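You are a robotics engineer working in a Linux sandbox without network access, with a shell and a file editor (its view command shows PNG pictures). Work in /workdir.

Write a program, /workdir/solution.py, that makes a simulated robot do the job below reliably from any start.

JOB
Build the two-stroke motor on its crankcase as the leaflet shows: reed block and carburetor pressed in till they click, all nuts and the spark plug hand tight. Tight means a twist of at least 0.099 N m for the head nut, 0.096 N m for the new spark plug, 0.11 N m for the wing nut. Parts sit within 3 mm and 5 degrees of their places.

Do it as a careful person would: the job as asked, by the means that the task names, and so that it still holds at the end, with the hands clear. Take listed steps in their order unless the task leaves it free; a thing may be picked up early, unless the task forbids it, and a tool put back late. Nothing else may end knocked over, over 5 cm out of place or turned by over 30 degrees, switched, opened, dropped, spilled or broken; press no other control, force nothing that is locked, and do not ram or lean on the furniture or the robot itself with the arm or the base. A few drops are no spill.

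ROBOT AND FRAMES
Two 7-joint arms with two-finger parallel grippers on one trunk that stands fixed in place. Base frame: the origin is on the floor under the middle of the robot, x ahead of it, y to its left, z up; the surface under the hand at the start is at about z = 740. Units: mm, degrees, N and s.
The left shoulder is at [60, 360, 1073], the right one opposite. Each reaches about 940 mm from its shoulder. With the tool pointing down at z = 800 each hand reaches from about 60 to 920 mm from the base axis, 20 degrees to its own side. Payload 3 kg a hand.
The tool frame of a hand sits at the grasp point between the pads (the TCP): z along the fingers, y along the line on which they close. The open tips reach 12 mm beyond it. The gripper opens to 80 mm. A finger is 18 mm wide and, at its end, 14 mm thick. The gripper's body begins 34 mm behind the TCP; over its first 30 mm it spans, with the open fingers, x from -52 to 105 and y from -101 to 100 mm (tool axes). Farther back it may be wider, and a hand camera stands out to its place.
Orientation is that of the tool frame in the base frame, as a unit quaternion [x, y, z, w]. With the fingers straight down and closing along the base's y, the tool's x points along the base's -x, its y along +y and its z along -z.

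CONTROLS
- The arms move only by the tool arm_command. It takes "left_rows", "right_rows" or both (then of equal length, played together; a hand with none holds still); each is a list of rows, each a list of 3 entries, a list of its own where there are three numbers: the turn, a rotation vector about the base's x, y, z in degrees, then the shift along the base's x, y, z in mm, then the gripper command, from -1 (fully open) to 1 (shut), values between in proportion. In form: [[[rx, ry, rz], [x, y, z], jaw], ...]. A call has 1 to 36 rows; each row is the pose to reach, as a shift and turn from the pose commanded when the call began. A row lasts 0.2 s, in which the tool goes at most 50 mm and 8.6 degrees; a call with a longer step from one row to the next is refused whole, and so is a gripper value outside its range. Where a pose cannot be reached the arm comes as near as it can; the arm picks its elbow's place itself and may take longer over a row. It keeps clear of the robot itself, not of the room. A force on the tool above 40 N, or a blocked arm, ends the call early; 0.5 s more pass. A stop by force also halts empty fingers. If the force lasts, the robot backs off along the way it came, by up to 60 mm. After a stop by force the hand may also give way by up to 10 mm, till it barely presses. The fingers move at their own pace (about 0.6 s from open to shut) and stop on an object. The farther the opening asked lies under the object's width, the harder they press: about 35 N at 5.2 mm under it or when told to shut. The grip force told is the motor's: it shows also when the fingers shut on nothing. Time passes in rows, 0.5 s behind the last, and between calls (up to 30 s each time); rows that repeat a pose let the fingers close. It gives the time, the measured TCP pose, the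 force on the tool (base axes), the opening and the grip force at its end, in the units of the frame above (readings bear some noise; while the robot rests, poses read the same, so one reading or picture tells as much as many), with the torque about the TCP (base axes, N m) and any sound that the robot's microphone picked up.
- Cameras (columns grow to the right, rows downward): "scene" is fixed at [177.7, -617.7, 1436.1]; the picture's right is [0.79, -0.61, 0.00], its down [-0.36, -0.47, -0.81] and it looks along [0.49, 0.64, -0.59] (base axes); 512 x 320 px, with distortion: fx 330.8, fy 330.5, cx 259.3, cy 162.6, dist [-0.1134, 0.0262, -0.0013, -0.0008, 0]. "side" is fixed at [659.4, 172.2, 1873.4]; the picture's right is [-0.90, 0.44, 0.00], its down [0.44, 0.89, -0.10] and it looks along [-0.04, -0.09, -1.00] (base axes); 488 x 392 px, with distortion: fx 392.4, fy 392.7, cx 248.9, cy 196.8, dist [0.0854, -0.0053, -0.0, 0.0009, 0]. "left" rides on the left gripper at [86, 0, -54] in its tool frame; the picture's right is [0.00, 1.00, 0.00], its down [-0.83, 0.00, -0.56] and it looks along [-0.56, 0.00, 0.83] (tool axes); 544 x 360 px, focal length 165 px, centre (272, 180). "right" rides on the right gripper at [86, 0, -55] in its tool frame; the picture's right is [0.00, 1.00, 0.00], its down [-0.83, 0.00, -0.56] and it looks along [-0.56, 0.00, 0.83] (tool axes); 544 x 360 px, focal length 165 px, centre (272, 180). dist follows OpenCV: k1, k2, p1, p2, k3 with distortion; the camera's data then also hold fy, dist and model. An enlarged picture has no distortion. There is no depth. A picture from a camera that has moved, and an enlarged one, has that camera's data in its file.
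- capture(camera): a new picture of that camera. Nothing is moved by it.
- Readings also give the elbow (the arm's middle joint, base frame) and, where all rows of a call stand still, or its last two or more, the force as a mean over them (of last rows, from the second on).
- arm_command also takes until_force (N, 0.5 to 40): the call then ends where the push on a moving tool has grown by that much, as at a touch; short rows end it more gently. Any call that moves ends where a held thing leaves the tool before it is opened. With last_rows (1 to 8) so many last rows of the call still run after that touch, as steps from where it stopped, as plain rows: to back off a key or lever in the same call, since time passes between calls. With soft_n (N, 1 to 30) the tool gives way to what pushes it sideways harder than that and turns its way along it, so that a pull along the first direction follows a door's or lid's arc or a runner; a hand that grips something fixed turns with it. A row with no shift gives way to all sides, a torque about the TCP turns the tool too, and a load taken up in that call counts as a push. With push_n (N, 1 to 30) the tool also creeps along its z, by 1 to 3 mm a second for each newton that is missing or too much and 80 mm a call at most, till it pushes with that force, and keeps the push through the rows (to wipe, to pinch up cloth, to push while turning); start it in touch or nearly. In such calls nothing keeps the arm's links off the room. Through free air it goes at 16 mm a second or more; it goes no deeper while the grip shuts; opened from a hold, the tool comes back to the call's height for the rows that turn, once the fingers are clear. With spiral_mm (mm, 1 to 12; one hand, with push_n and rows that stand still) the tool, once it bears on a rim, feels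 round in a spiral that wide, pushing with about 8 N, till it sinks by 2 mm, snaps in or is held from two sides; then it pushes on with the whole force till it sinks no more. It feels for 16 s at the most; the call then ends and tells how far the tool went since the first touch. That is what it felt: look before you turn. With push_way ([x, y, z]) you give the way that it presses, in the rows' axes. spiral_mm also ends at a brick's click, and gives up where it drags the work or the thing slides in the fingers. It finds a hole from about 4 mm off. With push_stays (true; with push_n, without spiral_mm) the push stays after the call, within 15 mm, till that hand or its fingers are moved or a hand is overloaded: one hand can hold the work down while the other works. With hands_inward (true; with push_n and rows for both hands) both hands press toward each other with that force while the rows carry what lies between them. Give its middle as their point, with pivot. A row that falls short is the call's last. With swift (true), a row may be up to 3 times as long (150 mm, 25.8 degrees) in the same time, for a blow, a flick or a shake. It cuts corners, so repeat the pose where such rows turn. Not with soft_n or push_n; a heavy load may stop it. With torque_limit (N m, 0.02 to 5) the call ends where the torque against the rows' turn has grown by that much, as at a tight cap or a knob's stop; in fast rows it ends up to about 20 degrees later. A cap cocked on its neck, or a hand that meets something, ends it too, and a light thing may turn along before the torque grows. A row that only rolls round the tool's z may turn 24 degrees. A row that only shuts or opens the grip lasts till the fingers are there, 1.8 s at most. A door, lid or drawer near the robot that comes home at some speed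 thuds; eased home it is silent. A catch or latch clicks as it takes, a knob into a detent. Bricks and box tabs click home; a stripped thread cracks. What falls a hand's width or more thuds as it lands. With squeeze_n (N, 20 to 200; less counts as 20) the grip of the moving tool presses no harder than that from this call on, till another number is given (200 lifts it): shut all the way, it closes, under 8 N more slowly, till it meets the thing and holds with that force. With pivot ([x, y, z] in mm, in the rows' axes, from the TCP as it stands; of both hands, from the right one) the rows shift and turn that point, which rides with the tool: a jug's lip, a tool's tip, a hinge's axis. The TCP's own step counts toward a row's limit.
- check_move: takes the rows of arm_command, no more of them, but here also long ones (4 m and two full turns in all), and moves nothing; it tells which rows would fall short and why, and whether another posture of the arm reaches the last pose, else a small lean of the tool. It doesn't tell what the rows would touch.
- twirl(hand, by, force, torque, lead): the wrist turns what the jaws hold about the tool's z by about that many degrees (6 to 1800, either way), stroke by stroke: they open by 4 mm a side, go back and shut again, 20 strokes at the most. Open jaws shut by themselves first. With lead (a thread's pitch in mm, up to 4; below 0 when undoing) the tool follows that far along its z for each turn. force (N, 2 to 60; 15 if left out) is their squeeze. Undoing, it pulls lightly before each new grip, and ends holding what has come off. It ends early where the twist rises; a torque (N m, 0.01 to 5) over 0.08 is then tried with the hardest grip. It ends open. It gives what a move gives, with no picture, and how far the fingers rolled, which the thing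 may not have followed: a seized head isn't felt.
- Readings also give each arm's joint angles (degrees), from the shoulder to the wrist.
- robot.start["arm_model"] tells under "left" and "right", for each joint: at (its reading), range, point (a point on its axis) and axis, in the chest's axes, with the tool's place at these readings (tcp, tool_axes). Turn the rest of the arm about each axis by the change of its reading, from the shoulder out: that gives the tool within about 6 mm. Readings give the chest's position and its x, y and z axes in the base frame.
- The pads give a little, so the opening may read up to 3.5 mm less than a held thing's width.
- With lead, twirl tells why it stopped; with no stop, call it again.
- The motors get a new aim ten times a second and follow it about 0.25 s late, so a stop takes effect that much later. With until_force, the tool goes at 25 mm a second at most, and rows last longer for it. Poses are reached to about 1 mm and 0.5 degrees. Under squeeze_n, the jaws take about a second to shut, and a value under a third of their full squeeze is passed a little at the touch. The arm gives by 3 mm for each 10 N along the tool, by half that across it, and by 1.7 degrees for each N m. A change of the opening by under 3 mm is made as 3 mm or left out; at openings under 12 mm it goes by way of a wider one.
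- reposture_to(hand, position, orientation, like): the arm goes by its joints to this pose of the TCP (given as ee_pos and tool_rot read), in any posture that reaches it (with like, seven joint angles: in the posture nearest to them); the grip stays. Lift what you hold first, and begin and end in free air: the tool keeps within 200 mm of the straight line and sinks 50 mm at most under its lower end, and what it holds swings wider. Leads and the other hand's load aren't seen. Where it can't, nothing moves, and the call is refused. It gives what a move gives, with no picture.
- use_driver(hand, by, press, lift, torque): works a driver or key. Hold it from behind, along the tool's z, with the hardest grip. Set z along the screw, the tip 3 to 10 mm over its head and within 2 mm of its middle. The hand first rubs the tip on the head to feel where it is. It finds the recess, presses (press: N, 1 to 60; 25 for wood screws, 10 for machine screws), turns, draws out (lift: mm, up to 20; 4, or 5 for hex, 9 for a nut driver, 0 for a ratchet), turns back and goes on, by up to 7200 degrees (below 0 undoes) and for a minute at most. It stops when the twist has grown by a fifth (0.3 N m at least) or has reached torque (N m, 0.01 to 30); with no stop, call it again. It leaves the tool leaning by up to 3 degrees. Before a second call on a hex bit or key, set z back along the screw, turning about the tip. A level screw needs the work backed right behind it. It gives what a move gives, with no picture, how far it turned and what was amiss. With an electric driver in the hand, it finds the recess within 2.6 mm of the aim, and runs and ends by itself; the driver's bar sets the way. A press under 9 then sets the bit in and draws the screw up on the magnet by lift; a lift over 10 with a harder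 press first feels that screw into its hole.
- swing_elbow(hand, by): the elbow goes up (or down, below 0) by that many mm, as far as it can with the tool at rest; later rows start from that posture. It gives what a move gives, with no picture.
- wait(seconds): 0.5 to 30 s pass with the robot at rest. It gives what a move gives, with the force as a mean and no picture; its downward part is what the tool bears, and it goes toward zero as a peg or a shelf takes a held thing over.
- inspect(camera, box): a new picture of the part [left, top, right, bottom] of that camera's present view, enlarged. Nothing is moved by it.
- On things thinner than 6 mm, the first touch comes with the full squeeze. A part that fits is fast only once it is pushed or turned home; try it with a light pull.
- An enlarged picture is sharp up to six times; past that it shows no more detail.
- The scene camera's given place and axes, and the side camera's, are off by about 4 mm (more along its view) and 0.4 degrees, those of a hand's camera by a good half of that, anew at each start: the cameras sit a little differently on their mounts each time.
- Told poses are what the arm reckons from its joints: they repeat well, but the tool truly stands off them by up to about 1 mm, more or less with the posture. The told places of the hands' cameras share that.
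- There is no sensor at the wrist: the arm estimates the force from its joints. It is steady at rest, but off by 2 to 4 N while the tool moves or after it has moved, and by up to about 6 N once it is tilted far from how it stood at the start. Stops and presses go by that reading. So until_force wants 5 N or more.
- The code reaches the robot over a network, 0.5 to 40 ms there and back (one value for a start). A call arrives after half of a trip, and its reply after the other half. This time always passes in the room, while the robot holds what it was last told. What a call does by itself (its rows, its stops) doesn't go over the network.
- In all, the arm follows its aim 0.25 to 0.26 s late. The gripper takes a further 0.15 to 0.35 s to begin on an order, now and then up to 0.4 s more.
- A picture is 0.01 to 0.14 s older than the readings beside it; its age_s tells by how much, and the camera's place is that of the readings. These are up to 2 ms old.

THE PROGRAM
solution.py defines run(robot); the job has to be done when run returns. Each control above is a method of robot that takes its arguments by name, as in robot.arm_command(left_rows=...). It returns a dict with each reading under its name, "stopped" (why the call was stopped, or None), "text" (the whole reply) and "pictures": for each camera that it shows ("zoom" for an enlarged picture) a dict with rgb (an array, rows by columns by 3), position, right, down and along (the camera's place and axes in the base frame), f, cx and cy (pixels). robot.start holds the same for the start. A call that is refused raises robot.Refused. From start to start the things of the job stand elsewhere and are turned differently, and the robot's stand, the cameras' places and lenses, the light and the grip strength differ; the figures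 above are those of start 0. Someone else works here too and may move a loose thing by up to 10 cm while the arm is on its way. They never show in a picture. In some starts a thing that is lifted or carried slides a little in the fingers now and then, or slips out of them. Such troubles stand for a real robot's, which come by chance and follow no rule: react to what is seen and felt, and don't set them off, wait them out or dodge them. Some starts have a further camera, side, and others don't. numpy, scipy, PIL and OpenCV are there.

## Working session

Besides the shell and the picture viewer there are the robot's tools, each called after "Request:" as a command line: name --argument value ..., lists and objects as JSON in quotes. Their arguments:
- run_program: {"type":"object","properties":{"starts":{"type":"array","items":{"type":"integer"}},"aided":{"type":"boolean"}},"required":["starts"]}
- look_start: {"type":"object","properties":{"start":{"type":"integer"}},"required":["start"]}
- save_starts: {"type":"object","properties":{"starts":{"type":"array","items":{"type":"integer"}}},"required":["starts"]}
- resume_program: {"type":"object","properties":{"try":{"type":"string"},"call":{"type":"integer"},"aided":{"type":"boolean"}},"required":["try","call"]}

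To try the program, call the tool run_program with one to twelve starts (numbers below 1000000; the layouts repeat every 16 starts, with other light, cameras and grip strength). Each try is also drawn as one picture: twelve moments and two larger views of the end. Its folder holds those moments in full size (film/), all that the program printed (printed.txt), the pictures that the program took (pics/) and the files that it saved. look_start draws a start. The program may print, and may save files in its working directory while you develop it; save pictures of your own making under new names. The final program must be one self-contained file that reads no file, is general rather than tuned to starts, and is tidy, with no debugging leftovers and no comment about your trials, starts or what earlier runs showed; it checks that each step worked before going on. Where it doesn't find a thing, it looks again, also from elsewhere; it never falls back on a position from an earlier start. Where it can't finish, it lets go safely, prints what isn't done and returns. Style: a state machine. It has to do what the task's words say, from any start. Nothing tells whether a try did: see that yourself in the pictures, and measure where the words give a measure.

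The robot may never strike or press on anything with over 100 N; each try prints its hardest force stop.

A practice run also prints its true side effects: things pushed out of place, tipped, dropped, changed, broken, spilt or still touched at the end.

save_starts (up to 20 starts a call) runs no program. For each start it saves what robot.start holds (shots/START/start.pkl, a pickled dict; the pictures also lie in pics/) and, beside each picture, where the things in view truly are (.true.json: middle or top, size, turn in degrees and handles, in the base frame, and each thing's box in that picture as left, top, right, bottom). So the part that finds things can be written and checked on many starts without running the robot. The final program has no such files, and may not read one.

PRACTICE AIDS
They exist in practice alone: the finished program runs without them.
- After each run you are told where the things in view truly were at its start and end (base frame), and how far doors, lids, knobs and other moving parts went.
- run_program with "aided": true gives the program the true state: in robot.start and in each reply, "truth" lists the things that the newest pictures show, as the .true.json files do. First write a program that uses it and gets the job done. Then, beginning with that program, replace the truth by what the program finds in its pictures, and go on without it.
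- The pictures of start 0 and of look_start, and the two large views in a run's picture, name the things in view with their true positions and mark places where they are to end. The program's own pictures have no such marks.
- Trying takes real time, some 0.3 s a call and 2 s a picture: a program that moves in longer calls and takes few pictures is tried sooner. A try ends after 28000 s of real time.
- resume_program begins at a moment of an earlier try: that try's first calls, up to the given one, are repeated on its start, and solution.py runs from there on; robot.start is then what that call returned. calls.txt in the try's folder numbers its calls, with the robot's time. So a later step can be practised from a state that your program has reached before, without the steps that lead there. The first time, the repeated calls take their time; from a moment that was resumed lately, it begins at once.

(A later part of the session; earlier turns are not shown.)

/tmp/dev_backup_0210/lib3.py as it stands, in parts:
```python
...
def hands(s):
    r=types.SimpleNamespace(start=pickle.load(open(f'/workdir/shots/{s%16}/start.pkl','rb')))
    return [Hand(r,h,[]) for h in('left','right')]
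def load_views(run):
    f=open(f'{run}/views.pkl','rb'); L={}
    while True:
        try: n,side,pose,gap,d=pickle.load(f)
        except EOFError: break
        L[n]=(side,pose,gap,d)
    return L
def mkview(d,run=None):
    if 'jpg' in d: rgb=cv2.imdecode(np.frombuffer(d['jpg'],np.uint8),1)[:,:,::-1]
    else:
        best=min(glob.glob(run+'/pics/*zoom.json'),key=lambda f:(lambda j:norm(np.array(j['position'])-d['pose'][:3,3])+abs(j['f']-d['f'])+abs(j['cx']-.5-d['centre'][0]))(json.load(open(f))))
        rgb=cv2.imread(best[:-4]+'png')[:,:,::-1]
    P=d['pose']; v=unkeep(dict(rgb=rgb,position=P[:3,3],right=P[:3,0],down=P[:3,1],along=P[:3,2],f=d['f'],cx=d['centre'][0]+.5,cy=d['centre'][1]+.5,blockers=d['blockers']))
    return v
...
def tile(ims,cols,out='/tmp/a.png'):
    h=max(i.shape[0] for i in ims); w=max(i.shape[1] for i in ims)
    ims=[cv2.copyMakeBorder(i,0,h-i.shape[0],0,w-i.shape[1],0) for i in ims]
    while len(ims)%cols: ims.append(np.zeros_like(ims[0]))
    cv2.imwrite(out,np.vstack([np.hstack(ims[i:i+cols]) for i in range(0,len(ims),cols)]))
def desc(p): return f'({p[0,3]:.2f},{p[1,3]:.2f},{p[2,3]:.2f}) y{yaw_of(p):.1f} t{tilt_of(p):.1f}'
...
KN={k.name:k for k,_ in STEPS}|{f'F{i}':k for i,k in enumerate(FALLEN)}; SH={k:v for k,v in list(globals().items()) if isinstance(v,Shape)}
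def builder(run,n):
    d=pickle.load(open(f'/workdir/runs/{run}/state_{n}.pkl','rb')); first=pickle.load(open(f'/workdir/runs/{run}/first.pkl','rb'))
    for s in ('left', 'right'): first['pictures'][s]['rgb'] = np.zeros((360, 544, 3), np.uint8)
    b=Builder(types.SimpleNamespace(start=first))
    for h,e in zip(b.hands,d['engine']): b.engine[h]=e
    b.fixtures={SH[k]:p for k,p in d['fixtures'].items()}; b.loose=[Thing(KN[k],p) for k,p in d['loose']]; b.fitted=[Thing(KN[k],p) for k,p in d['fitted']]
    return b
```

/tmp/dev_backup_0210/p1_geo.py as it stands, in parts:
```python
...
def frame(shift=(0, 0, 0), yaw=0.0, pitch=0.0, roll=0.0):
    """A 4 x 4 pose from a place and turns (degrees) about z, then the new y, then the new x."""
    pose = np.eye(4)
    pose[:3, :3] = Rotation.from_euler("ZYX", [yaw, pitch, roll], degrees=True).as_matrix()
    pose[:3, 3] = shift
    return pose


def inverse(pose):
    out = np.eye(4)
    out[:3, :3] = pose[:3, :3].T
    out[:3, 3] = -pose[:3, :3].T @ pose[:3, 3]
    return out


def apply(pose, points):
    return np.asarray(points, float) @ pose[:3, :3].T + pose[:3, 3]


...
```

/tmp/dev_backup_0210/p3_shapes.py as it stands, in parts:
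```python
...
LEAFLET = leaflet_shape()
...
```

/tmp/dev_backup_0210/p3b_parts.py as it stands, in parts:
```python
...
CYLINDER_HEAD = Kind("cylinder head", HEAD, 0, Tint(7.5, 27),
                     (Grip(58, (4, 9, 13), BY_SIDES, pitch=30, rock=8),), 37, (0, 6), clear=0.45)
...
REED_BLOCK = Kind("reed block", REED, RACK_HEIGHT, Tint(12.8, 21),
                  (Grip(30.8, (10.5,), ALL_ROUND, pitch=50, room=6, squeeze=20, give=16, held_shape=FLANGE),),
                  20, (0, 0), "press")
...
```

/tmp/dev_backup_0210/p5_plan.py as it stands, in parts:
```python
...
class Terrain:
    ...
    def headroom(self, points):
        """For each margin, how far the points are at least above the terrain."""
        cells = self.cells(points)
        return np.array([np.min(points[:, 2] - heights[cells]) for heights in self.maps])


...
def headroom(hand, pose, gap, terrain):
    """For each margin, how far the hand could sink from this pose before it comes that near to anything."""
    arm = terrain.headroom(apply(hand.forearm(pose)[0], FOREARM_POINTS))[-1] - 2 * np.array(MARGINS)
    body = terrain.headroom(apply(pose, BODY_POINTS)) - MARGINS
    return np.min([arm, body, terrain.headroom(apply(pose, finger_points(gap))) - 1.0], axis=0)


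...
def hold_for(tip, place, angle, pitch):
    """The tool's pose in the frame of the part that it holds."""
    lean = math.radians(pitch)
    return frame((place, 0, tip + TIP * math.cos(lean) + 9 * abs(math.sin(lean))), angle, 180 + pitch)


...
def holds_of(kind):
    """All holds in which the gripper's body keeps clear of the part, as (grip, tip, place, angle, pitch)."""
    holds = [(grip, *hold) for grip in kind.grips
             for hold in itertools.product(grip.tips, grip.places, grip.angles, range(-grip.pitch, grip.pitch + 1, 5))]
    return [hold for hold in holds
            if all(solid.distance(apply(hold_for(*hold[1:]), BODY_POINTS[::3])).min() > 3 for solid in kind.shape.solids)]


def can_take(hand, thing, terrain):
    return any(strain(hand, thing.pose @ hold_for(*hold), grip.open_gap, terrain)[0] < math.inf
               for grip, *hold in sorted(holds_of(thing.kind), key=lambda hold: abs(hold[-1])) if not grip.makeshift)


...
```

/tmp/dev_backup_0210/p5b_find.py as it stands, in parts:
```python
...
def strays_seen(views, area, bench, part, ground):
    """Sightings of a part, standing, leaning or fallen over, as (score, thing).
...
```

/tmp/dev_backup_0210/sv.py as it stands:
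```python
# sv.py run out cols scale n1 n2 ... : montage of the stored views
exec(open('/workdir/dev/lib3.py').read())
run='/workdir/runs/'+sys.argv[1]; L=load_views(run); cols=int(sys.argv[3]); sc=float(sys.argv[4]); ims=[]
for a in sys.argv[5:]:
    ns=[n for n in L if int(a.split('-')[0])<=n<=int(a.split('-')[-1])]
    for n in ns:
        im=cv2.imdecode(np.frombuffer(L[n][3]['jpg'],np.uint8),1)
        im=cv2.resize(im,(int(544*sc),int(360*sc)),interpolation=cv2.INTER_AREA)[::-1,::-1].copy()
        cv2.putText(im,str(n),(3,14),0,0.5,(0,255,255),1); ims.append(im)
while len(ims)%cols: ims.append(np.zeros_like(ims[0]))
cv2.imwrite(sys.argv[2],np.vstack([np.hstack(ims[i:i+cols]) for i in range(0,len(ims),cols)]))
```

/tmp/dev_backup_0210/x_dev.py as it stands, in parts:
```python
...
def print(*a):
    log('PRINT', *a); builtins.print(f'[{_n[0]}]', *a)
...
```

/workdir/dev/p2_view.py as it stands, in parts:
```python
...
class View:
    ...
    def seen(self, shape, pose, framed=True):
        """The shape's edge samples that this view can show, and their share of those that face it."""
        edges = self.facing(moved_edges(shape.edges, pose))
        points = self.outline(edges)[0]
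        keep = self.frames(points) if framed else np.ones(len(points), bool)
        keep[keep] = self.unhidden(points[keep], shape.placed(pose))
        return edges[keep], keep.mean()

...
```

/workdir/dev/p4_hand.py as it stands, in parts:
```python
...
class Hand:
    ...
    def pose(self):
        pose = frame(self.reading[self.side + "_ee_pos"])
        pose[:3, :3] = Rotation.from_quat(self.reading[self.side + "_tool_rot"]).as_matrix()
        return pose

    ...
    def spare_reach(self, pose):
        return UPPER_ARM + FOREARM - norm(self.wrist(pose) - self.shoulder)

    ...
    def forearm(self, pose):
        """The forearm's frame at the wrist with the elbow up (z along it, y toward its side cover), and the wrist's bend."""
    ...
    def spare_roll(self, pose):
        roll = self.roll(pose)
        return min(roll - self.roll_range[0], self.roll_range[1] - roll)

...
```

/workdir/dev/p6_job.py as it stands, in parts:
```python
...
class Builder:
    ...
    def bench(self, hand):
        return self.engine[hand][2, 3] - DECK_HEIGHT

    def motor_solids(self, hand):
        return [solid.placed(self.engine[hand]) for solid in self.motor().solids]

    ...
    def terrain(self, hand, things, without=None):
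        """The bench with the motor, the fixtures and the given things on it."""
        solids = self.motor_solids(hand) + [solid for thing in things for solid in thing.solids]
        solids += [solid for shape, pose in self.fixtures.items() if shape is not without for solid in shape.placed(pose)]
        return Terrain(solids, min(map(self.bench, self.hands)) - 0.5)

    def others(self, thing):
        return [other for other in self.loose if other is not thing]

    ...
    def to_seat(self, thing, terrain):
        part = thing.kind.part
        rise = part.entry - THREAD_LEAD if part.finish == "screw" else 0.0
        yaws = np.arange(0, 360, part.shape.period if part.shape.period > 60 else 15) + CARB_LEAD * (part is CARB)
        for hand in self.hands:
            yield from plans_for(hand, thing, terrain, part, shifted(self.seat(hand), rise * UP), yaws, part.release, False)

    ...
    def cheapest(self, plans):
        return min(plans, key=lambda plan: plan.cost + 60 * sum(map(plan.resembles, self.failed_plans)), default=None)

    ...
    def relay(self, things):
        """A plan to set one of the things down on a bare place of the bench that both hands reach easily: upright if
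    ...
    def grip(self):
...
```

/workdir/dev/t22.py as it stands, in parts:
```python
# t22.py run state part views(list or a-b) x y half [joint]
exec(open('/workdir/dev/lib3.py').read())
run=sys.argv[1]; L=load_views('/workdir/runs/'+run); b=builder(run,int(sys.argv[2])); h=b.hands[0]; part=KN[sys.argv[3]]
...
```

View /workdir/runs/067_start215/film.png

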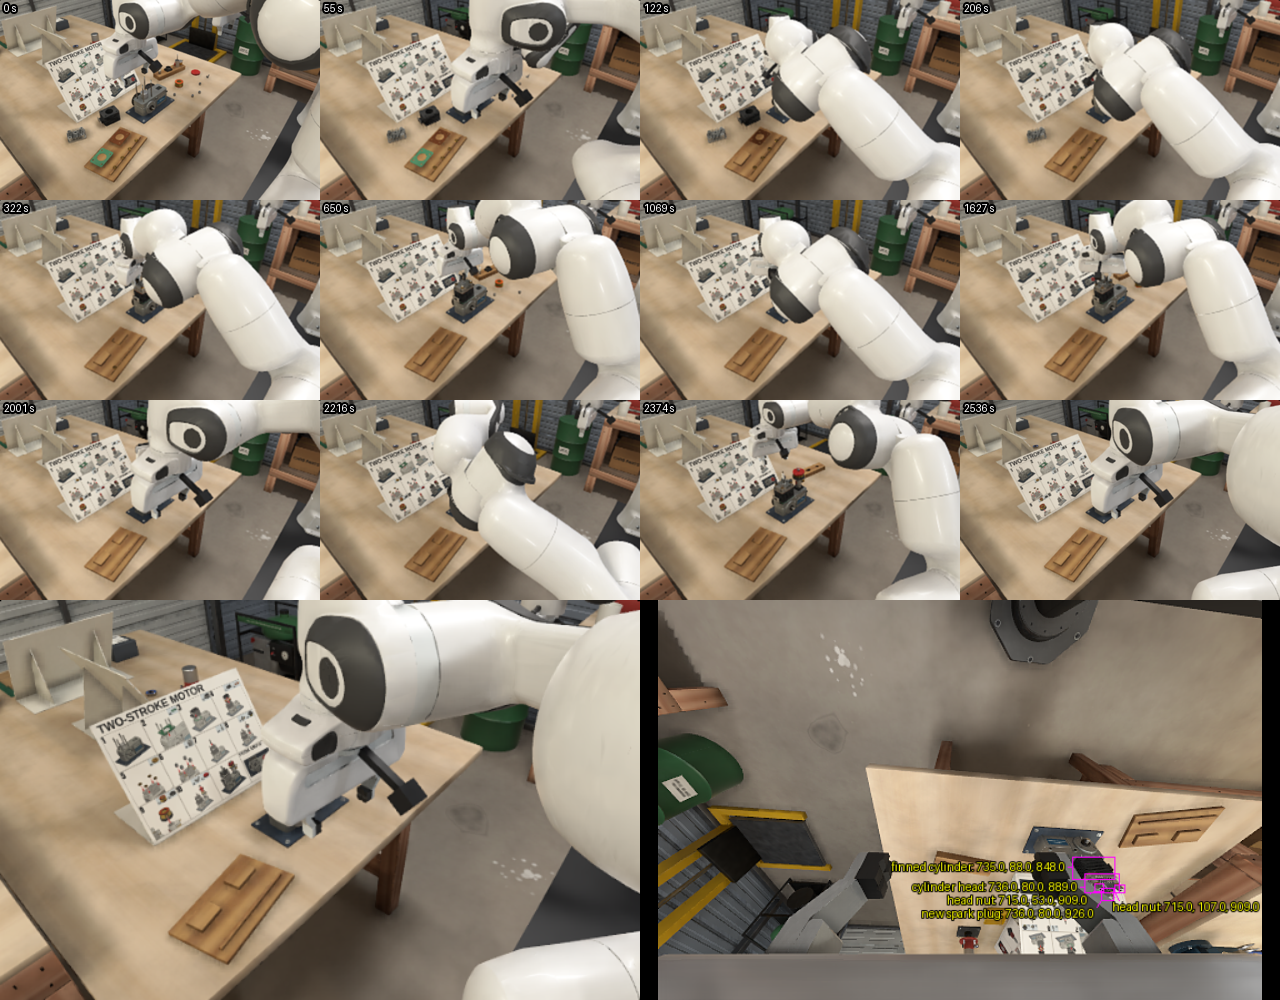

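```bash
cd /workdir; cat dev/p5_plan.py; awk -F'[][]' '$2>=105 && $2<=156' runs/067_start213/log.txt | cut -c1-200 | grep -v "arm_c\|TRUTH"; ls runs/067_start213/*.pkl runs/067_start212/*.pkl | tr '\n' ' '
```

```text
# ---------------------------------------------------------------- planning grasps and ways

MARGINS = (2, 4, 7, 12)
LEAST_REACH, LEAST_ROLL, LEAST_BEND = 7.0, 12.0, 3.0


class Terrain:
    """The heights of all that stands on the bench, on a 1 mm grid, widened by each of the margins."""
    CORNER, SIZE = np.array([380, -850]), np.array([800, 1600])

    def __init__(self, solids, bench):
        points = np.vstack([solid.points(1.5) for solid in solids])
        heights = np.full(self.SIZE, bench, np.float32)
        np.maximum.at(heights, self.cells(points), points[:, 2].astype(np.float32))
        self.bench, self.maps = bench, []
        for more in np.diff((0, *MARGINS)):
            heights = cv2.dilate(heights, cv2.getStructuringElement(cv2.MORPH_ELLIPSE, (2 * more + 1, 2 * more + 1)))
            self.maps.append(heights)

    def cells(self, points):
        return tuple(np.clip(np.rint(points[:, :2] - self.CORNER).astype(int), 0, self.SIZE - 1).T)

    def rise(self, points):
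        """How high the terrain is above the bench at these points."""
        return self.maps[0][self.cells(points)] - self.bench

    def headroom(self, points):
        """For each margin, how far the points are at least above the terrain."""
        cells = self.cells(points)
        return np.array([np.min(points[:, 2] - heights[cells]) for heights in self.maps])


BODY_POINTS = np.vstack([solid.points(3 if index < 4 else 12) for index, solid in enumerate(GRIPPER_BODY)])
BODY_POINTS = BODY_POINTS[(BODY_POINTS[:, 2] > -90) | (np.hypot(*BODY_POINTS[:, :2].T) < 47)]
FOREARM_POINTS = np.vstack([solid.points(15) for solid in FOREARM_BODY])


@functools.lru_cache(maxsize=None)
def finger_points(gap):
    return np.vstack([solid.points(3) for solid in finger_solids(gap)])


def headroom(hand, pose, gap, terrain):
    """For each margin, how far the hand could sink from this pose before it comes that near to anything."""
    arm = terrain.headroom(apply(hand.forearm(pose)[0], FOREARM_POINTS))[-1] - 2 * np.array(MARGINS)
    body = terrain.headroom(apply(pose, BODY_POINTS)) - MARGINS
    return np.min([arm, body, terrain.headroom(apply(pose, finger_points(gap))) - 1.0], axis=0)


def strain(hand, pose, gap, terrain, give=0.0):
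    """How awkward a pose is, infinite where it can't be taken, and how far it has to be raised (`give` at most)."""
    reach, roll = hand.spare_reach(pose), hand.spare_roll(pose)
    if reach < LEAST_REACH or roll < LEAST_ROLL or hand.forearm(pose)[1] < LEAST_BEND:
        return math.inf, 0.0
    room = headroom(hand, pose, gap, terrain)
    if room[0] + give < 0:
        return math.inf, 0.0
    raised = max(0.0, -room[1] if room[1] + give >= 0 else -room[0])
    tightness = np.dot(room + raised < 0, (0, 18, 6, 3))
    return tightness + 0.3 * raised + max(0, 25 - reach) + 0.3 * max(0, 50 - roll) + 0.02 * abs(hand.roll(pose)), raised


def hold_for(tip, place, angle, pitch):
    """The tool's pose in the frame of the part that it holds."""
    lean = math.radians(pitch)
    return frame((place, 0, tip + TIP * math.cos(lean) + 9 * abs(math.sin(lean))), angle, 180 + pitch)


@functools.lru_cache(maxsize=None)
def holds_of(kind):
    """All holds in which the gripper's body keeps clear of the part, as (grip, tip, place, angle, pitch)."""
    holds = [(grip, *hold) for grip in kind.grips
             for hold in itertools.product(grip.tips, grip.places, grip.angles, range(-grip.pitch, grip.pitch + 1, 5))]
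    return [hold for hold in holds
            if all(solid.distance(apply(hold_for(*hold[1:]), BODY_POINTS[::3])).min() > 3 for solid in kind.shape.solids)]


def can_take(hand, thing, terrain):
    return any(strain(hand, thing.pose @ hold_for(*hold), grip.open_gap, terrain)[0] < math.inf
               for grip, *hold in sorted(holds_of(thing.kind), key=lambda hold: abs(hold[-1])) if not grip.makeshift)


@dataclass
class Plan:
    """One hand's way to take a thing to its seat, or to a spot on the way, where it is turned by `yaw`,
    is of the kind `becomes` and is let go `release` above."""
    cost: float
    hand: Hand
    thing: Thing
    grip: Grip
    hold: np.ndarray
    rock: float
    grounded: bool
    yaw: float
    becomes: Kind
    release: float
    spot: np.ndarray = None

    @property
    def grasp(self):
        return self.thing.pose @ self.hold @ frame(roll=self.rock)

    @property
    def righting(self):
        return righting(self.thing.kind, self.becomes)

    def resembles(self, other):
        return (self.hand is other.hand and norm((self.grasp - other.grasp)[:3, 3]) < 15
                and norm(turn_between(self.grasp, other.grasp)) < 30)

    def put_back(self):
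        self.spot, self.yaw, self.becomes = self.thing.pose, 0, self.thing.kind


def righting(kind, becomes):
    return frame() if becomes is kind else kind.righting


def plans_for(hand, thing, terrain, becomes, goal, yaws, release, makeshift):
    """All ways in which the hand can take the thing to the goal, at one of the yaws, and let it go between the
    heights of `release`."""
    low, high = release
    upright = righting(thing.kind, becomes)

    @functools.lru_cache(maxsize=None)
    def setting_down(gap, tip, place, angle, pitch, yaw):
        pose = goal @ frame(yaw=yaw) @ upright @ hold_for(tip, place, angle, pitch)
        return strain(hand, shifted(pose, low * UP), gap, terrain, high - low)

    for grip, tip, place, angle, pitch in holds_of(thing.kind):
        if grip.makeshift and not makeshift:
            continue
        hold = hold_for(tip, place, angle, pitch)
        awkward = max(0.8 * pitch, -2 * pitch) + 0.8 * (abs(place) - abs(grip.places[0])) + 1.5 * (tip - grip.tips[0])
        awkward += 30 * (tip == ON_GROUND) + 40 * grip.makeshift
        cost, rock = min((strain(hand, thing.pose @ hold @ frame(roll=rock), grip.open_gap, terrain)[0] + 4 * abs(rock), rock)
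                         for rock in np.unique(np.linspace(-grip.rock, grip.rock, 7)))
        grasp = thing.pose @ hold @ frame(roll=rock)
        if cost == math.inf or terrain.headroom(apply(grasp, finger_points(grip.width + 5)))[0] < 1:
            continue
        grounded = tip == ON_GROUND and terrain.headroom(apply(grasp, finger_points(grip.open_gap)))[0] < 4
        for yaw in yaws:
            turns = (angle, pitch, yaw) if place or thing.kind.upright else ((angle + yaw) % 360, pitch, 0)
            more, raised = setting_down(grip.open_gap, tip, place, *turns)
            if more < math.inf:
                yield Plan(awkward + cost + more, hand, thing, grip, hold, rock, grounded, yaw, becomes, low + raised)
[105]   fit 26 study_hold CYLINDER (736.00,-119.83,946.41) y-90.1 t0.5 moved [ 0.11 -0.19 -0.04 -0.3  -0.12  0.12] [0.71]
[105]   NOTE held [-20.2  -28.55  43.14] slid [0.08 0.19 0.09] [-0.22  0.12 -0.23] 0.71
[105] INSERT cylinder 1
[106]   fit 27 register ? (735.50,-119.50,819.93) y-90.1 t0.0 moved [ 0.18  0.08 -0.   -0.    0.    0.02] [0.6]
[108]   fit 28 study_hold CYLINDER (736.35,-119.67,920.81) y-90.1 t0.2 moved [-0.05 -0.02  0.01 -0.01  0.07  0.01] [0.69]
[108]   NOTE held [-20.24 -28.53  43.11] slid [-0.04  0.02 -0.03] [-0.   -0.07 -0.02] 0.69
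[110]   NOTE first down to 84.25 False
[111]   NOTE down to 20.76 of 19.95
[111] RELEASE cylinder 1
[113] VERIFY cylinder 1
[115]   fit 29 seen_on_guide CYLINDER (735.53,-119.51,821.05) y-90.1 t0.8 moved [ 0.03 -0.01 -0.37 -0.17  0.84 -0.  ] [0.71]
[115]   NOTE verify [ 0.01  0.03 -0.37] [-0.17  0.84 -0.  ] 0.71
[115] CHOOSE head gasket 2
[115]   plan right 6 (685.16,50.55,759.93) y-91.8 t0.0 hold (0.00,0.00,4.50) y180.0 t0.0 rock 0.0 yaw 0.0 rel 9.0 spot False head gasket -> head gasket 58  
[115] APPROACH head gasket 2
[119]   fit 30 approach GASKET (685.52,50.42,759.74) y-91.8 t0.0 moved [ 0.37 -0.13 -0.18  0.   -0.    0.09] [0.79]
[119] GRIP head gasket 2
[123]   fit 31 grip GASKET (685.54,50.39,759.82) y-91.8 t0.0 moved [ 0.02 -0.03  0.07  0.   -0.   -0.02] [0.77]
[124]   NOTE before [0.2  0.01 3.97] plan [0.  0.  4.5]
[126]   fit 32 study_hold GASKET (686.14,49.97,784.99) y-91.8 t0.3 moved [ 0.09  0.17 -0.04  0.06 -0.27 -0.02] [0.75]
[126]   NOTE held [ 0.02 -0.09  4.01] slid [-0.18 -0.09  0.04] [ 0.27 -0.07  0.02] 0.75
[126] CARRY head gasket 2
[128]   fit 33 study_hold GASKET (735.64,-119.81,947.13) y-90.0 t0.3 moved [-0.   -0.01  0.01 -0.01 -0.01 -0.01] [0.76]
[128]   NOTE held [ 0.03 -0.09  4.  ] slid [ 0.01  0.   -0.01] [0.01 0.01 0.02] 0.76
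[128] INSERT head gasket 2
[129]   fit 34 register ? (735.84,-119.68,819.97) y-90.0 t0.1 moved [ 0.05 -0.   -0.   -0.   -0.   -0.01] [0.58]
[131]   fit 35 study_hold GASKET (735.39,-119.43,920.10) y-90.0 t0.3 moved [-0.   -0.   -0.   -0.   -0.   -0.02] [0.74]
[131]   NOTE held [ 0.03 -0.09  4.01] slid [0. 0. 0.] [0.   0.   0.02] 0.74
[133]   NOTE first down to 32.82 False
[134]   NOTE down to 9.22 of 9.49
[134] RELEASE head gasket 2
[136] VERIFY head gasket 2
[138]   fit 36 seen_on_guide GASKET (736.03,-119.70,872.98) y-90.0 t0.3 moved [ 0.25 -0.05 -0.49 -0.05 -0.23 -0.01] [0.78]
[138]   NOTE verify [ 0.05  0.25 -0.49] [-0.05 -0.23 -0.01] 0.78
[138] CHOOSE cylinder head 3
[138] PRINT cylinder head: no hand can get at it
[138] RECOVER cylinder head 3
[140] SURVEY cylinder head 3
[155]   found 16 
[155] CHOOSE cylinder head 3
[155] PRINT cylinder head: no hand can get at it
[155] RECOVER cylinder head 3
runs/067_start212/first.pkl runs/067_start212/state_110.pkl runs/067_start212/state_124.pkl runs/067_start212/state_137.pkl runs/067_start212/state_158.pkl runs/067_start212/state_178.pkl runs/067_start212/state_198.pkl runs/067_start212/state_218.pkl runs/067_start212/state_238.pkl runs/067_start212/state_264.pkl runs/067_start212/state_290.pkl runs/067_start212/state_317.pkl runs/067_start212/state_345.pkl runs/067_start212/state_380.pkl runs/067_start212/state_419.pkl runs/067_start212/state_43.pkl runs/067_start212/state_446.pkl runs/067_start212/state_464.pkl runs/067_start212/state_529.pkl runs/067_start212/state_575.pkl runs/067_start212/state_593.pkl runs/067_start212/state_606.pkl runs/067_start212/state_624.pkl runs/067_start212/state_65.pkl runs/067_start212/state_691.pkl runs/067_start212/state_745.pkl runs/067_start212/state_763.pkl runs/067_start212/state_88.pkl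 runs/067_start212/views.pkl runs/067_start213/first.pkl runs/067_start213/state_115.pkl runs/067_start213/state_138.pkl runs/067_start213/state_155.pkl runs/067_start213/state_173.pkl runs/067_start213/state_191.pkl runs/067_start213/state_209.pkl runs/067_start213/state_227.pkl runs/067_start213/state_245.pkl runs/067_start213/state_263.pkl runs/067_start213/state_281.pkl runs/067_start213/state_43.pkl runs/067_start213/state_57.pkl runs/067_start213/state_70.pkl runs/067_start213/state_92.pkl runs/067_start213/views.pkl 
```

```bash
cd /workdir; awk -F'[][]' '$2>=380 && $2<=610' runs/067_start212/log.txt | cut -c1-260 | grep -v "arm_c\|TRUTH"; sed -n 60,112p dev/p5b_find.py; sed -n 303,322p dev/p6_job.py
```

```text
[380]   fit 109 seen_on_guide PLUG (735.13,79.84,902.47) y-44.9 t0.0 moved [ 0.07  0.05  0.03  0.02 -0.02 26.87] [0.66]
[380]   NOTE verify [0.01 0.08 0.03] [ 0.02 -0.01  0.2 ] 0.66
[380] CHOOSE reed block 13
[380]   plan right 46 (887.07,-245.37,765.62) y69.2 t0.0 hold (0.00,0.00,24.42) y-45.0 t15.0 rock 0.0 yaw 180.0 rel 0.0 spot False reed block -> reed block 30.8  
[380] APPROACH reed block 13
[383]   fit 110 approach REED (887.01,-245.65,765.05) y69.3 t0.0 moved [-0.06 -0.28 -0.56 -0.    0.    0.08] [0.63]
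[383] GRIP reed block 13
[387]   fit 111 grip REED (887.53,-245.65,765.13) y69.2 t0.0 moved [ 0.53  0.    0.08  0.    0.   -0.02] [0.52]
[389]   fit 112 grip REED (887.59,-245.25,765.13) y69.4 t0.0 moved [ 0.06  0.4   0.   -0.    0.    0.16] [0.53]
[390]   NOTE before [ 6.07 -0.27 23.23] plan [ 6.32 -0.   23.59]
[392]   fit 113 study_hold FLANGE (887.02,-245.56,793.97) y65.6 t5.0 moved [-0.4  -0.08  3.67  4.48 -2.25 -3.83] [0.18]
[392]   NOTE held [ 5.51  0.09 19.58] slid [-0.55  0.09 -3.65] [-2.07 -3.89  4.51] 0.18
[392] CARRY reed block 13
[393] PRINT reed block: stopped in row 9 (right hand): the held thing left the tool; the commanded pose is now the measured one
[393] RECOVER reed block 13
[396] VERIFY reed block 13
[398]   fit 114 seen_on_guide REED (734.71,-22.11,822.08) y90.0 t0.4 moved [ 0.01 -0.02  2.61  0.29 -0.28 -0.11] [0.02]
[398]   NOTE verify [-0.02 -0.    2.61] [ 0.29 -0.28 -0.11] 0.02
[400]   fit 115 seen_on_guide REED (734.71,-22.08,821.01) y90.1 t0.3 moved [0.01 0.02 1.55 0.19 0.17 0.02] [0.03]
[400]   NOTE verify [ 0.02 -0.01  1.55] [0.19 0.17 0.02] 0.03
[402]   fit 116 seen_on_guide REED (734.70,-22.03,833.88) y89.9 t0.6 moved [-0.    0.06 14.41 -0.42  0.41 -0.16] [0.1]
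[402]   NOTE verify [ 0.05  0.01 14.41] [-0.42  0.41 -0.16] 0.1
[402] PRINT reed block: it isn't on the motor
[402] RECOVER reed block 13
[404] SURVEY reed block 13
[419]   found 5 [('pleated filter', array([ 685., -314.])), ('filter cover', array([ 748., -352.])), ('filter dish', array([ 728., -165.])), ('carburetor', array([ 861., -312.])), ('wing nut', array([ 635., -253.]))]
[419] CHOOSE reed block 13
[419] SEARCH reed block 13
[433]   NOTE stray (765.64,-62.10,741.25) y-0.8 t11.3 []
[446]   NOTE stray (735.42,43.88,905.67) y93.7 t34.4 [(np.float64(0.43), '(753.52,36.75,820.18) y90.4 t28.7', 'F2')]
[446] CHOOSE reed block 13
[446] PRINT reed block: no hand can get at it
[446] RECOVER reed block 13
[448] SURVEY reed block 13
[464]   found 5 [('pleated filter', array([ 686., -315.])), ('filter dish', array([ 729., -161.])), ('carburetor', array([ 862., -312.])), ('wing nut', array([ 636., -253.])), ('filter cover', array([ 748., -352.]))]
[464] CHOOSE reed block 13
[464] SEARCH reed block 13
[477]   NOTE stray (705.29,74.21,904.92) y-178.3 t34.2 []
[484]   NOTE stray (685.98,-44.36,740.71) y-89.8 t9.4 []
[505]     repos l 0 {'position': [390.0, 330.1, 1113.0], 'orientation': [0.045314421171941274, 0.9989727740203193, 0.0, 0.0], 'like': [3.4, -19.3, 4.8, 141.0, 1.8, 58.3, 6.9]} [390.1, 329.6, 1112.9] F [-0.5, 0.0, 0.9] M [-0.07, 0.0, -0.12] gap 79.9 0.1 t 1895.
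[511]   NOTE stray (928.06,222.33,761.33) y149.4 t39.8 []
[511] PRINT reed block: the reed block isn't in sight
[511] RECOVER reed block 13
[513] SURVEY reed block 13
[529]   found 5 [('pleated filter', array([ 685., -314.])), ('filter dish', array([ 728., -165.])), ('filter cover', array([ 748., -352.])), ('carburetor', array([ 862., -313.])), ('wing nut', array([ 635., -253.]))]
[529] CHOOSE reed block 13
[529] SEARCH reed block 13
[546]   NOTE stray (889.52,-210.96,773.30) y68.4 t41.1 []
[553]     repos l 0 {'position': [390.0, 330.1, 1113.0], 'orientation': [0.045314421171941274, 0.9989727740203193, 0.0, 0.0], 'like': [3.4, -19.3, 4.8, 141.0, 1.8, 58.3, 6.9]} [389.7, 330.5, 1112.7] F [-1.0, 0.9, 1.1] M [-0.2, -0.02, -0.18] gap 79.9 0.1 t 2066
[555]   NOTE stray (769.34,122.80,749.52) y-119.7 t4.3 []
[575]   NOTE stray (773.04,105.62,813.91) y-91.9 t0.5 [(np.float64(0.58), '(777.55,89.74,819.44) y172.4 t14.2', 'F2'), (np.float64(0.54), '(776.25,79.48,823.72) y-155.8 t29.0', 'F2'), (np.float64(0.52), '(771.95,84.29,816.41) y-176.9 t16.2', 'F2')]
[575] CHOOSE reed block 13
[575] PRINT reed block: no hand can get at it
[575] RECOVER reed block 13
[577] SURVEY reed block 13
[593]   found 5 [('pleated filter', array([ 685., -314.])), ('filter dish', array([ 728., -164.])), ('carburetor', array([ 862., -312.])), ('wing nut', array([ 635., -253.])), ('filter cover', array([ 748., -352.]))]
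[593] CHOOSE reed block 13
[593] SEARCH reed block 13
[606]   NOTE stray (721.72,69.04,905.02) y89.4 t32.7 [(np.float64(0.37), '(729.39,33.35,839.67) y119.1 t58.4', 'F3')]
[606] CHOOSE reed block 13
[606] PRINT reed block: no hand can get at it
[606] RECOVER reed block 13
[608] SURVEY reed block 13

def stray_poses(views, kind, area, bench, ground):
    """The likeliest poses of a kind of part that lies anywhere on the ground within the area."""
    shape, leans = kind.shape, propped(kind)
    for view in views:
        found = peaks_within(view, shape, area, bench - kind.foot, shape.step, 3, ground=ground)
        leaning = [(score, pose @ lean) for lean in leans for score, pose in
                   peaks_within(view, shape.tipped(lean, [shape.edges], shape.usual_share), area, bench, 1.5 * shape.step, 1, ground=ground)]
        spread = np.array([8, 8, 6, 6, 6, 8]) if leans or len(views) > 1 else lying(shape, 4, 0.02, 8)
        for some, count in ((found, 20), (leaning, 10)):
            for _, pose in sorted(some, key=lambda peak: -peak[0])[:count]:
                blur = blur_for(view, pose[:3, 3], shape.step)
                pose = fit([view], shape, pose, spread, (2 * blur, blur, 3, 2, 1.5))
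                yield fit(views, shape, pose, spread, (10, 7, 5, 3, 2, 1.5)) if len(views) > 1 else pose


def strays_seen(views, area, bench, part, ground):
    """Sightings of a part, standing, leaning or fallen over, as (score, thing).
    One that would float over the ground or sink into it scores less."""
    seen = things_seen(views[0], area, bench, part, 1, ground) if part.rest else []
    for kind in (part, *(kind for kind in FALLEN if kind.upright is part)):
        for pose in stray_poses(views, kind, area, bench, ground):
            showing = [(view, clarity(view, kind.shape, pose, evenly=True)) for view in views]
            showing = [(clear, has_tint(view, kind, pose)) for view, clear in showing if clear is not None]
            clear, tinted = np.mean(showing or [(0, 0)], axis=0)
            around = bench + ground.rise(apply(pose, ring(min(kind.shape.radius, 9) + 2, 0)[:, :3]))
            afloat = np.median(np.abs(around - kind.foot - pose[2, 3])) - kind.shape.radius * math.sin(math.radians(tilt_of(pose)))
            if clear > kind.clear and tinted >= 0.5:
                seen.append((clear - 0.03 * max(0.0, afloat - 1), Thing(kind, kind.shape.not_under(pose, bench))))
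    return seen


def exhaust_shown(view, pose):
    """Above zero where the view shows the cylinder's exhaust at this pose, below where it shows that it is missing."""
    return match(view, EXHAUST, pose, square(1, 1), 1.2).max() - 0.2 * view.seen(EXHAUST, pose)[1]


def apart(first, second):
    reach = max(first.kind.shape.radius, second.kind.shape.radius)
    return norm((first.pose - second.pose)[:2, 3]) > 0.8 * reach


def room_for(part, things, wanted):
    return sum(thing.kind.part is part for thing in things) < wanted.count(part)


def sort_out(seen, wanted):
    """Of sighted things, clearest first, those that don't stand in another's place, as many of a kind as wanted."""
    chosen = []
    for _, thing in sorted(seen, key=lambda one: -one[0]):
        if room_for(thing.kind.part, chosen, wanted) and all(apart(thing, other) for other in chosen):
            chosen.append(thing)
    return chosen
    def strays(self, hand, part, poses, middle, half):
        """Looks from these poses for a part within `half` of the middle; tells the likeliest finds first."""
        views, engine, hand.asked_gap = [], self.engine[hand], FULL_GAP
        for pose in poses:
            self.travel(hand, pose)
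            views.append(hand.look(middle + square(half, half) * 1.2, 4 if half > 100 else None))
            views[-1].blockers += self.motor_solids(hand) + LEAFLET.placed(self.fixtures[LEAFLET])
        ground = self.terrain(hand, [thing for thing in self.loose if thing.kind.shape.radius > 20], LEAFLET)
        seen = strays_seen(views, (middle[:2] - half, middle[:2] + half), self.bench(hand), part, ground)
        known = [thing for thing in self.loose if thing.kind.part.tint.red == part.tint.red]
        known += [Thing(thing.kind, engine @ thing.pose) for thing in self.fitted if thing.kind is part]
        known += [Thing(HEAD_NUT, engine @ frame((*bolt, 0))) for bolt in BOLTS if part.shape.radius < 10]
        return sorted(((score, thing) for score, thing in seen if all(apart(thing, other) for other in known)),
                      key=lambda find: -find[0])

    def search(self):
        """Looks round the place where a part was lost, each time from elsewhere, and then closely at what it finds."""
        part = self.missing()[0]
        for roll in SEARCH_ROLLS:
            place = self.lost[part] + (0, SEARCH_OFFSETS[self.searches % len(SEARCH_OFFSETS)], 0)
```

```bash
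cd /workdir; cat > /tmp/t73.py <<'E'
exec(open('/workdir/dev/lib3.py').read())
run='runs/067_start212'; L=load_views(run); P=np.array([[729,-242,750.]]); ims=[]
for n in sorted(L):
    if n<393: continue
    side,tool,gap,d=L[n]
    loc=apply(inverse(d['pose']),P)[0]; px=d['centre']+d['f']*loc[:2]/loc[2]
    im=cv2.imdecode(np.frombuffer(d['jpg'],np.uint8),1); h,w=im.shape[:2]
    if loc[2]>0 and 0<px[0]<w and 0<px[1]<h:
        x,y=px.astype(int); r=int(70*d['f']/loc[2]); c=cv2.copyMakeBorder(im,r,r,r,r,0)[y:y+2*r,x:x+2*r]; c=cv2.resize(c,(300,300),interpolation=cv2.INTER_CUBIC); cv2.putText(c,f'{n} {w}x{h} {loc[2]:.0f}',(5,20),0,0.6,(0,255,0),2); ims.append(c); print(n,side,w,h,round(loc[2]),tool[:3,3])
tile(ims[:12],4)
E
python /tmp/t73.py; grep -E "^\[39[23]\]" runs/067_start212/log.txt | cut -c1-300 | grep arm_c
cat > /tmp/t74.py <<'E'
exec(open('/workdir/dev/lib3.py').read())
b=builder('067_start213',138); th=[t for t in b.loose if t.kind is CYLINDER_HEAD][0]; print(desc(th.pose), {k:desc(p) for k,p in zip('abc',b.fixtures.values())})
ter=b.terrain(b.hands[0],b.others(th))
for hand in b.hands:
    out=[]
    for grip,*hold in holds_of(th.kind):
        for rock in (-8,0,8):
            p=th.pose@hold_for(*hold)@frame(roll=rock)
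            out.append((round(hand.spare_reach(p)),round(hand.spare_roll(p)),round(hand.forearm(p)[1]),headroom(hand,p,grip.open_gap,ter)[0].round(1),hold,rock))
    print(hand.side,len(out)); 
    for o in sorted(out,key=lambda o:-min(o[0]-7,o[1]-12,o[2]-3,o[3]))[:6]: print('  ',o)
    print('  can take',can_take(hand,th,ter), 'to seat',len(list(b.to_seat(th,ter))))
print([(t.kind.name,t.pose[:2,3].round()) for t in b.loose if t.pose[1,3]>-50])
E
python /tmp/t74.py
```

```text
411 right 1088 1080 381 [ 685.71 -280.53 1054.93]
456 right 1088 1080 347 [ 758.28  -87.95 1054.81]
471 left 1088 1080 353 [753.57  36.58 999.53]
492 left 1088 1080 396 [693.39 147.07 998.94]
521 right 1088 1080 342 [ 770.   -300.38 1055.06]
539 left 1632 1080 310 [813.78 166.58 999.91]
569 left 2176 1080 442 [673.33 236.43 999.92]
585 right 1088 1080 387 [ 672.13  -70.   1054.51]
616 right 1088 1080 362 [ 728.24 -170.26 1056.28]
631 left 1088 1080 366 [729.23  33.09 999.47]
654 left 1088 1080 380 [669.79 143.44 999.15]
683 right 1088 1080 381 [ 685.93 -280.68 1055.48]
701 left 1632 1080 324 [789.28 163.41 998.72]
736 left 2176 1080 428 [649.71 233.83 999.24]
755 right 1088 1080 347 [ 757.64  -88.69 1054.91]
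791 left 1088 1080 435 [718.02 189.78 999.07]
[393]     arm_c r 10  [743.5, -35.8, 898.0] F [1.1, -0.7, -1.3] M [0.34, 0.22, 0.18] gap 0.0 14.9 t 1460.8 q [18, 8, -1] heard: thud stopped in row 9 (right hand): the held thing left the tool; the commanded pose is now the measured one
(905.04,177.72,740.04) y-97.6 t0.2 {'a': '(942.79,-33.52,740.00) y-98.9 t0.0', 'b': '(659.46,111.75,739.78) y-91.9 t0.0', 'c': '(891.19,-462.73,739.78) y-64.8 t0.0'}
left 234
   (-37, 118, 60, np.float64(2.1), [9, 0, 0, -15], -8)
   (-37, 120, 60, np.float64(2.0), [9, 0, 0, -10], -8)
   (-37, 28, 60, np.float64(2.0), [9, 0, 180, 10], 8)
   (-37, 30, 60, np.float64(2.1), [9, 0, 180, 15], 8)
   (-37, 116, 60, np.float64(6.3), [13, 0, 0, -20], -8)
   (-37, 118, 60, np.float64(6.1), [13, 0, 0, -15], -8)
  can take False to seat 0
right 234
   (-131, -2, 42, np.float64(5.4), [13, 0, 0, 30], -8)
   (-131, 150, 42, np.float64(5.4), [13, 0, 180, -30], 8)
   (-132, -2, 41, np.float64(1.4), [9, 0, 0, 30], -8)
   (-132, 150, 41, np.float64(1.4), [9, 0, 180, -30], 8)
   (-133, -2, 41, np.float64(-3.6), [4, 0, 0, 30], -8)
   (-133, 150, 41, np.float64(-3.6), [4, 0, 180, -30], 8)
  can take False to seat 0
[('washer', array([615.,  88.])), ('washer', array([616., 138.])), ('washer', array([618., 188.])), ('washer', array([613.,  38.])), ('cylinder head', array([905., 178.]))]
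```

View /tmp/a.png

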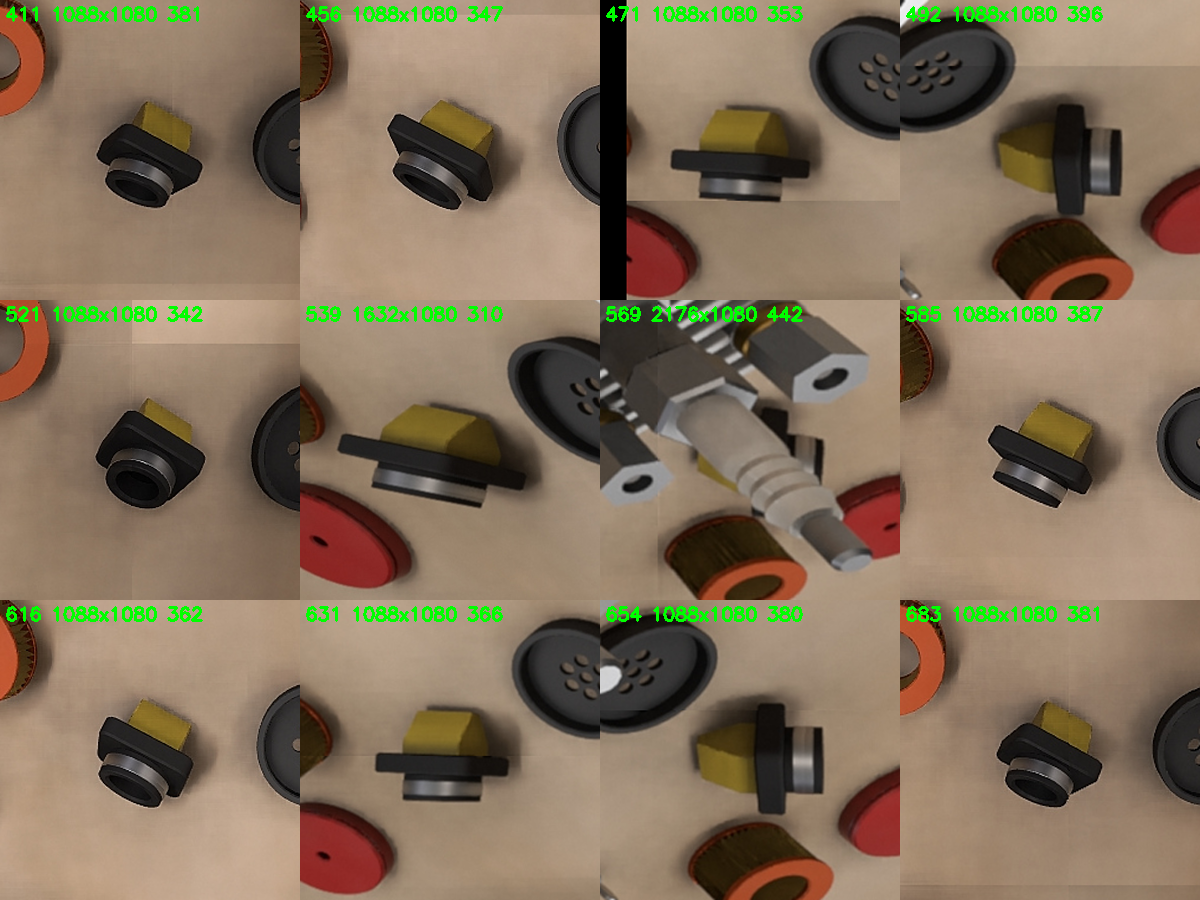

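```bash
cd /workdir; grep -n -A9 "^HEAD = \|^CYLINDER = \|^OUTLINE\|^def Solid\|^class Solid" dev/p3_shapes.py dev/p1_geo.py | cut -c1-190 | head -70; cat > /tmp/t75.py <<'E'
exec(open('/workdir/dev/lib3.py').read())
import time
run='runs/067_start212'; L=load_views(run); b=builder('067_start212',419); hand=b.hands[1]
v=mkview(L[411][3]); v.blockers+=b.motor_solids(hand)
ground=b.terrain(hand,[t for t in b.loose if t.kind.shape.radius>20],LEAFLET)
t=time.time(); m=np.array([740,-170.]); seen=strays_seen([v],(m-240,m+240),b.bench(hand),REED_BLOCK,ground); print(time.time()-t)
seen.sort(key=lambda s:-s[0])
for s,th in seen[:8]: print(round(s,2),desc(th.pose),[k for k in KN if KN[k] is th.kind])
th=seen[0][1]; b.loose.append(th)
t=time.time(); p=b.cheapest(b.to_seat(th,b.terrain(hand,b.others(th)))); print('direct',p and (p.hand.side,p.cost),time.time()-t)
if not p: p=b.relay([th]); print('relay',p and (p.hand.side,p.cost),time.time()-t)
E
python /tmp/t75.py; python dev/sv.py 067_start213 /tmp/b.png 2 0.6 140-155 >/dev/null 2>&1
```

```text
dev/p3_shapes.py:83:CYLINDER = Shape(
dev/p3_shapes.py-84-    [rectangle(39, 29, 7, 52), ring(18, 52, count=30), *(ring(3.1, 52, stud, 10) for stud in STUDS),
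dev/p3_shapes.py-85-     near(rectangle(39, 28.7, 7, 0, count=8)), line((-52, -20, 32), (-52, 20, 32), 8), line((-55, -20, 32), (-55, 20, 32), 8)],
dev/p3_shapes.py-86-    [Solid(39, 29, 6, 0, 52), Solid(8, 20, 0, 8, 32, (-47, 0))], 360, 2.5)
dev/p3_shapes.py-87-EXHAUST = Shape(
dev/p3_shapes.py-88-    [*(line((x, -20, 32), (x, 20, 32), 10) for x in (-52, -55)), *(line((-40, y, 29), (-51, y, 29), 8) for y in (-13, 13)),
dev/p3_shapes.py-89-     *(line((-53.5, y, 9), (-53.5, y, 31), 6) for y in (-20, 20))],
dev/p3_shapes.py-90-    CYLINDER.solids[:1], 360, 2.0, 1.0)
dev/p3_shapes.py:91:HEAD = Shape(
dev/p3_shapes.py-92-    [*(ring(3.15, 24, stud, 12) for stud in STUDS), *(far(ring(7.5, 24, stud, 18)) for stud in STUDS),
dev/p3_shapes.py-93-     ring(5.1, 27, count=16), far(ring(10.3, 26)), near(rectangle(39, 29, 7, 0, count=8))],
dev/p3_shapes.py-94-    [Solid(39, 29, 6, 0, 24), disc(10, 24, 27)], 180, 1.6)
dev/p3_shapes.py-95-WASHER = Shape(
dev/p3_shapes.py-96-    [far(ring(7.12, 3.72)), near(ring(7.12, 0.25)), near(ring(3.96, 4, count=16)), far(ring(3.2, 3.26, count=16))],
dev/p3_shapes.py-97-    [disc(7.0, 0, 3.7)], 0, 1.1)
dev/p3_shapes.py-98-NUT = Shape(
dev/p3_shapes.py-99-    [hexagon(13, 12), ring(3.2, 12, count=18), near(hexagon(13, 0, 2)), upright_corners(13, 1, 11, 2)],
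dev/p3_shapes.py-100-    [disc(6.9, 0, 12)], 60, 1.1)
--
dev/p1_geo.py:77:class Solid:
dev/p1_geo.py-78-    """An upright prism whose outline is a rectangle with round corners; a disc is all corner."""
dev/p1_geo.py-79-
dev/p1_geo.py-80-    def __init__(self, half_x, half_y, corner, low, high, at=(0, 0), pose=None):
dev/p1_geo.py-81-        self.half = np.array([half_x, half_y, (high - low) / 2], float)
dev/p1_geo.py-82-        self.corner = corner
dev/p1_geo.py-83-        self.pose = frame((at[0], at[1], (low + high) / 2))
dev/p1_geo.py-84-        if pose is not None:
dev/p1_geo.py-85-            self.pose = pose @ self.pose
dev/p1_geo.py-86-
98.25087451934814
0.57 (728.50,-241.99,739.04) y-28.0 t0.5 ['F2']
0.49 (729.03,-242.86,741.10) y-30.1 t9.8 ['F2']
0.48 (731.19,-242.37,739.85) y-31.8 t6.9 ['F2']
direct None 0.16990923881530762
relay ('right', np.float64(6.580685639004216)) 0.486680269241333
```

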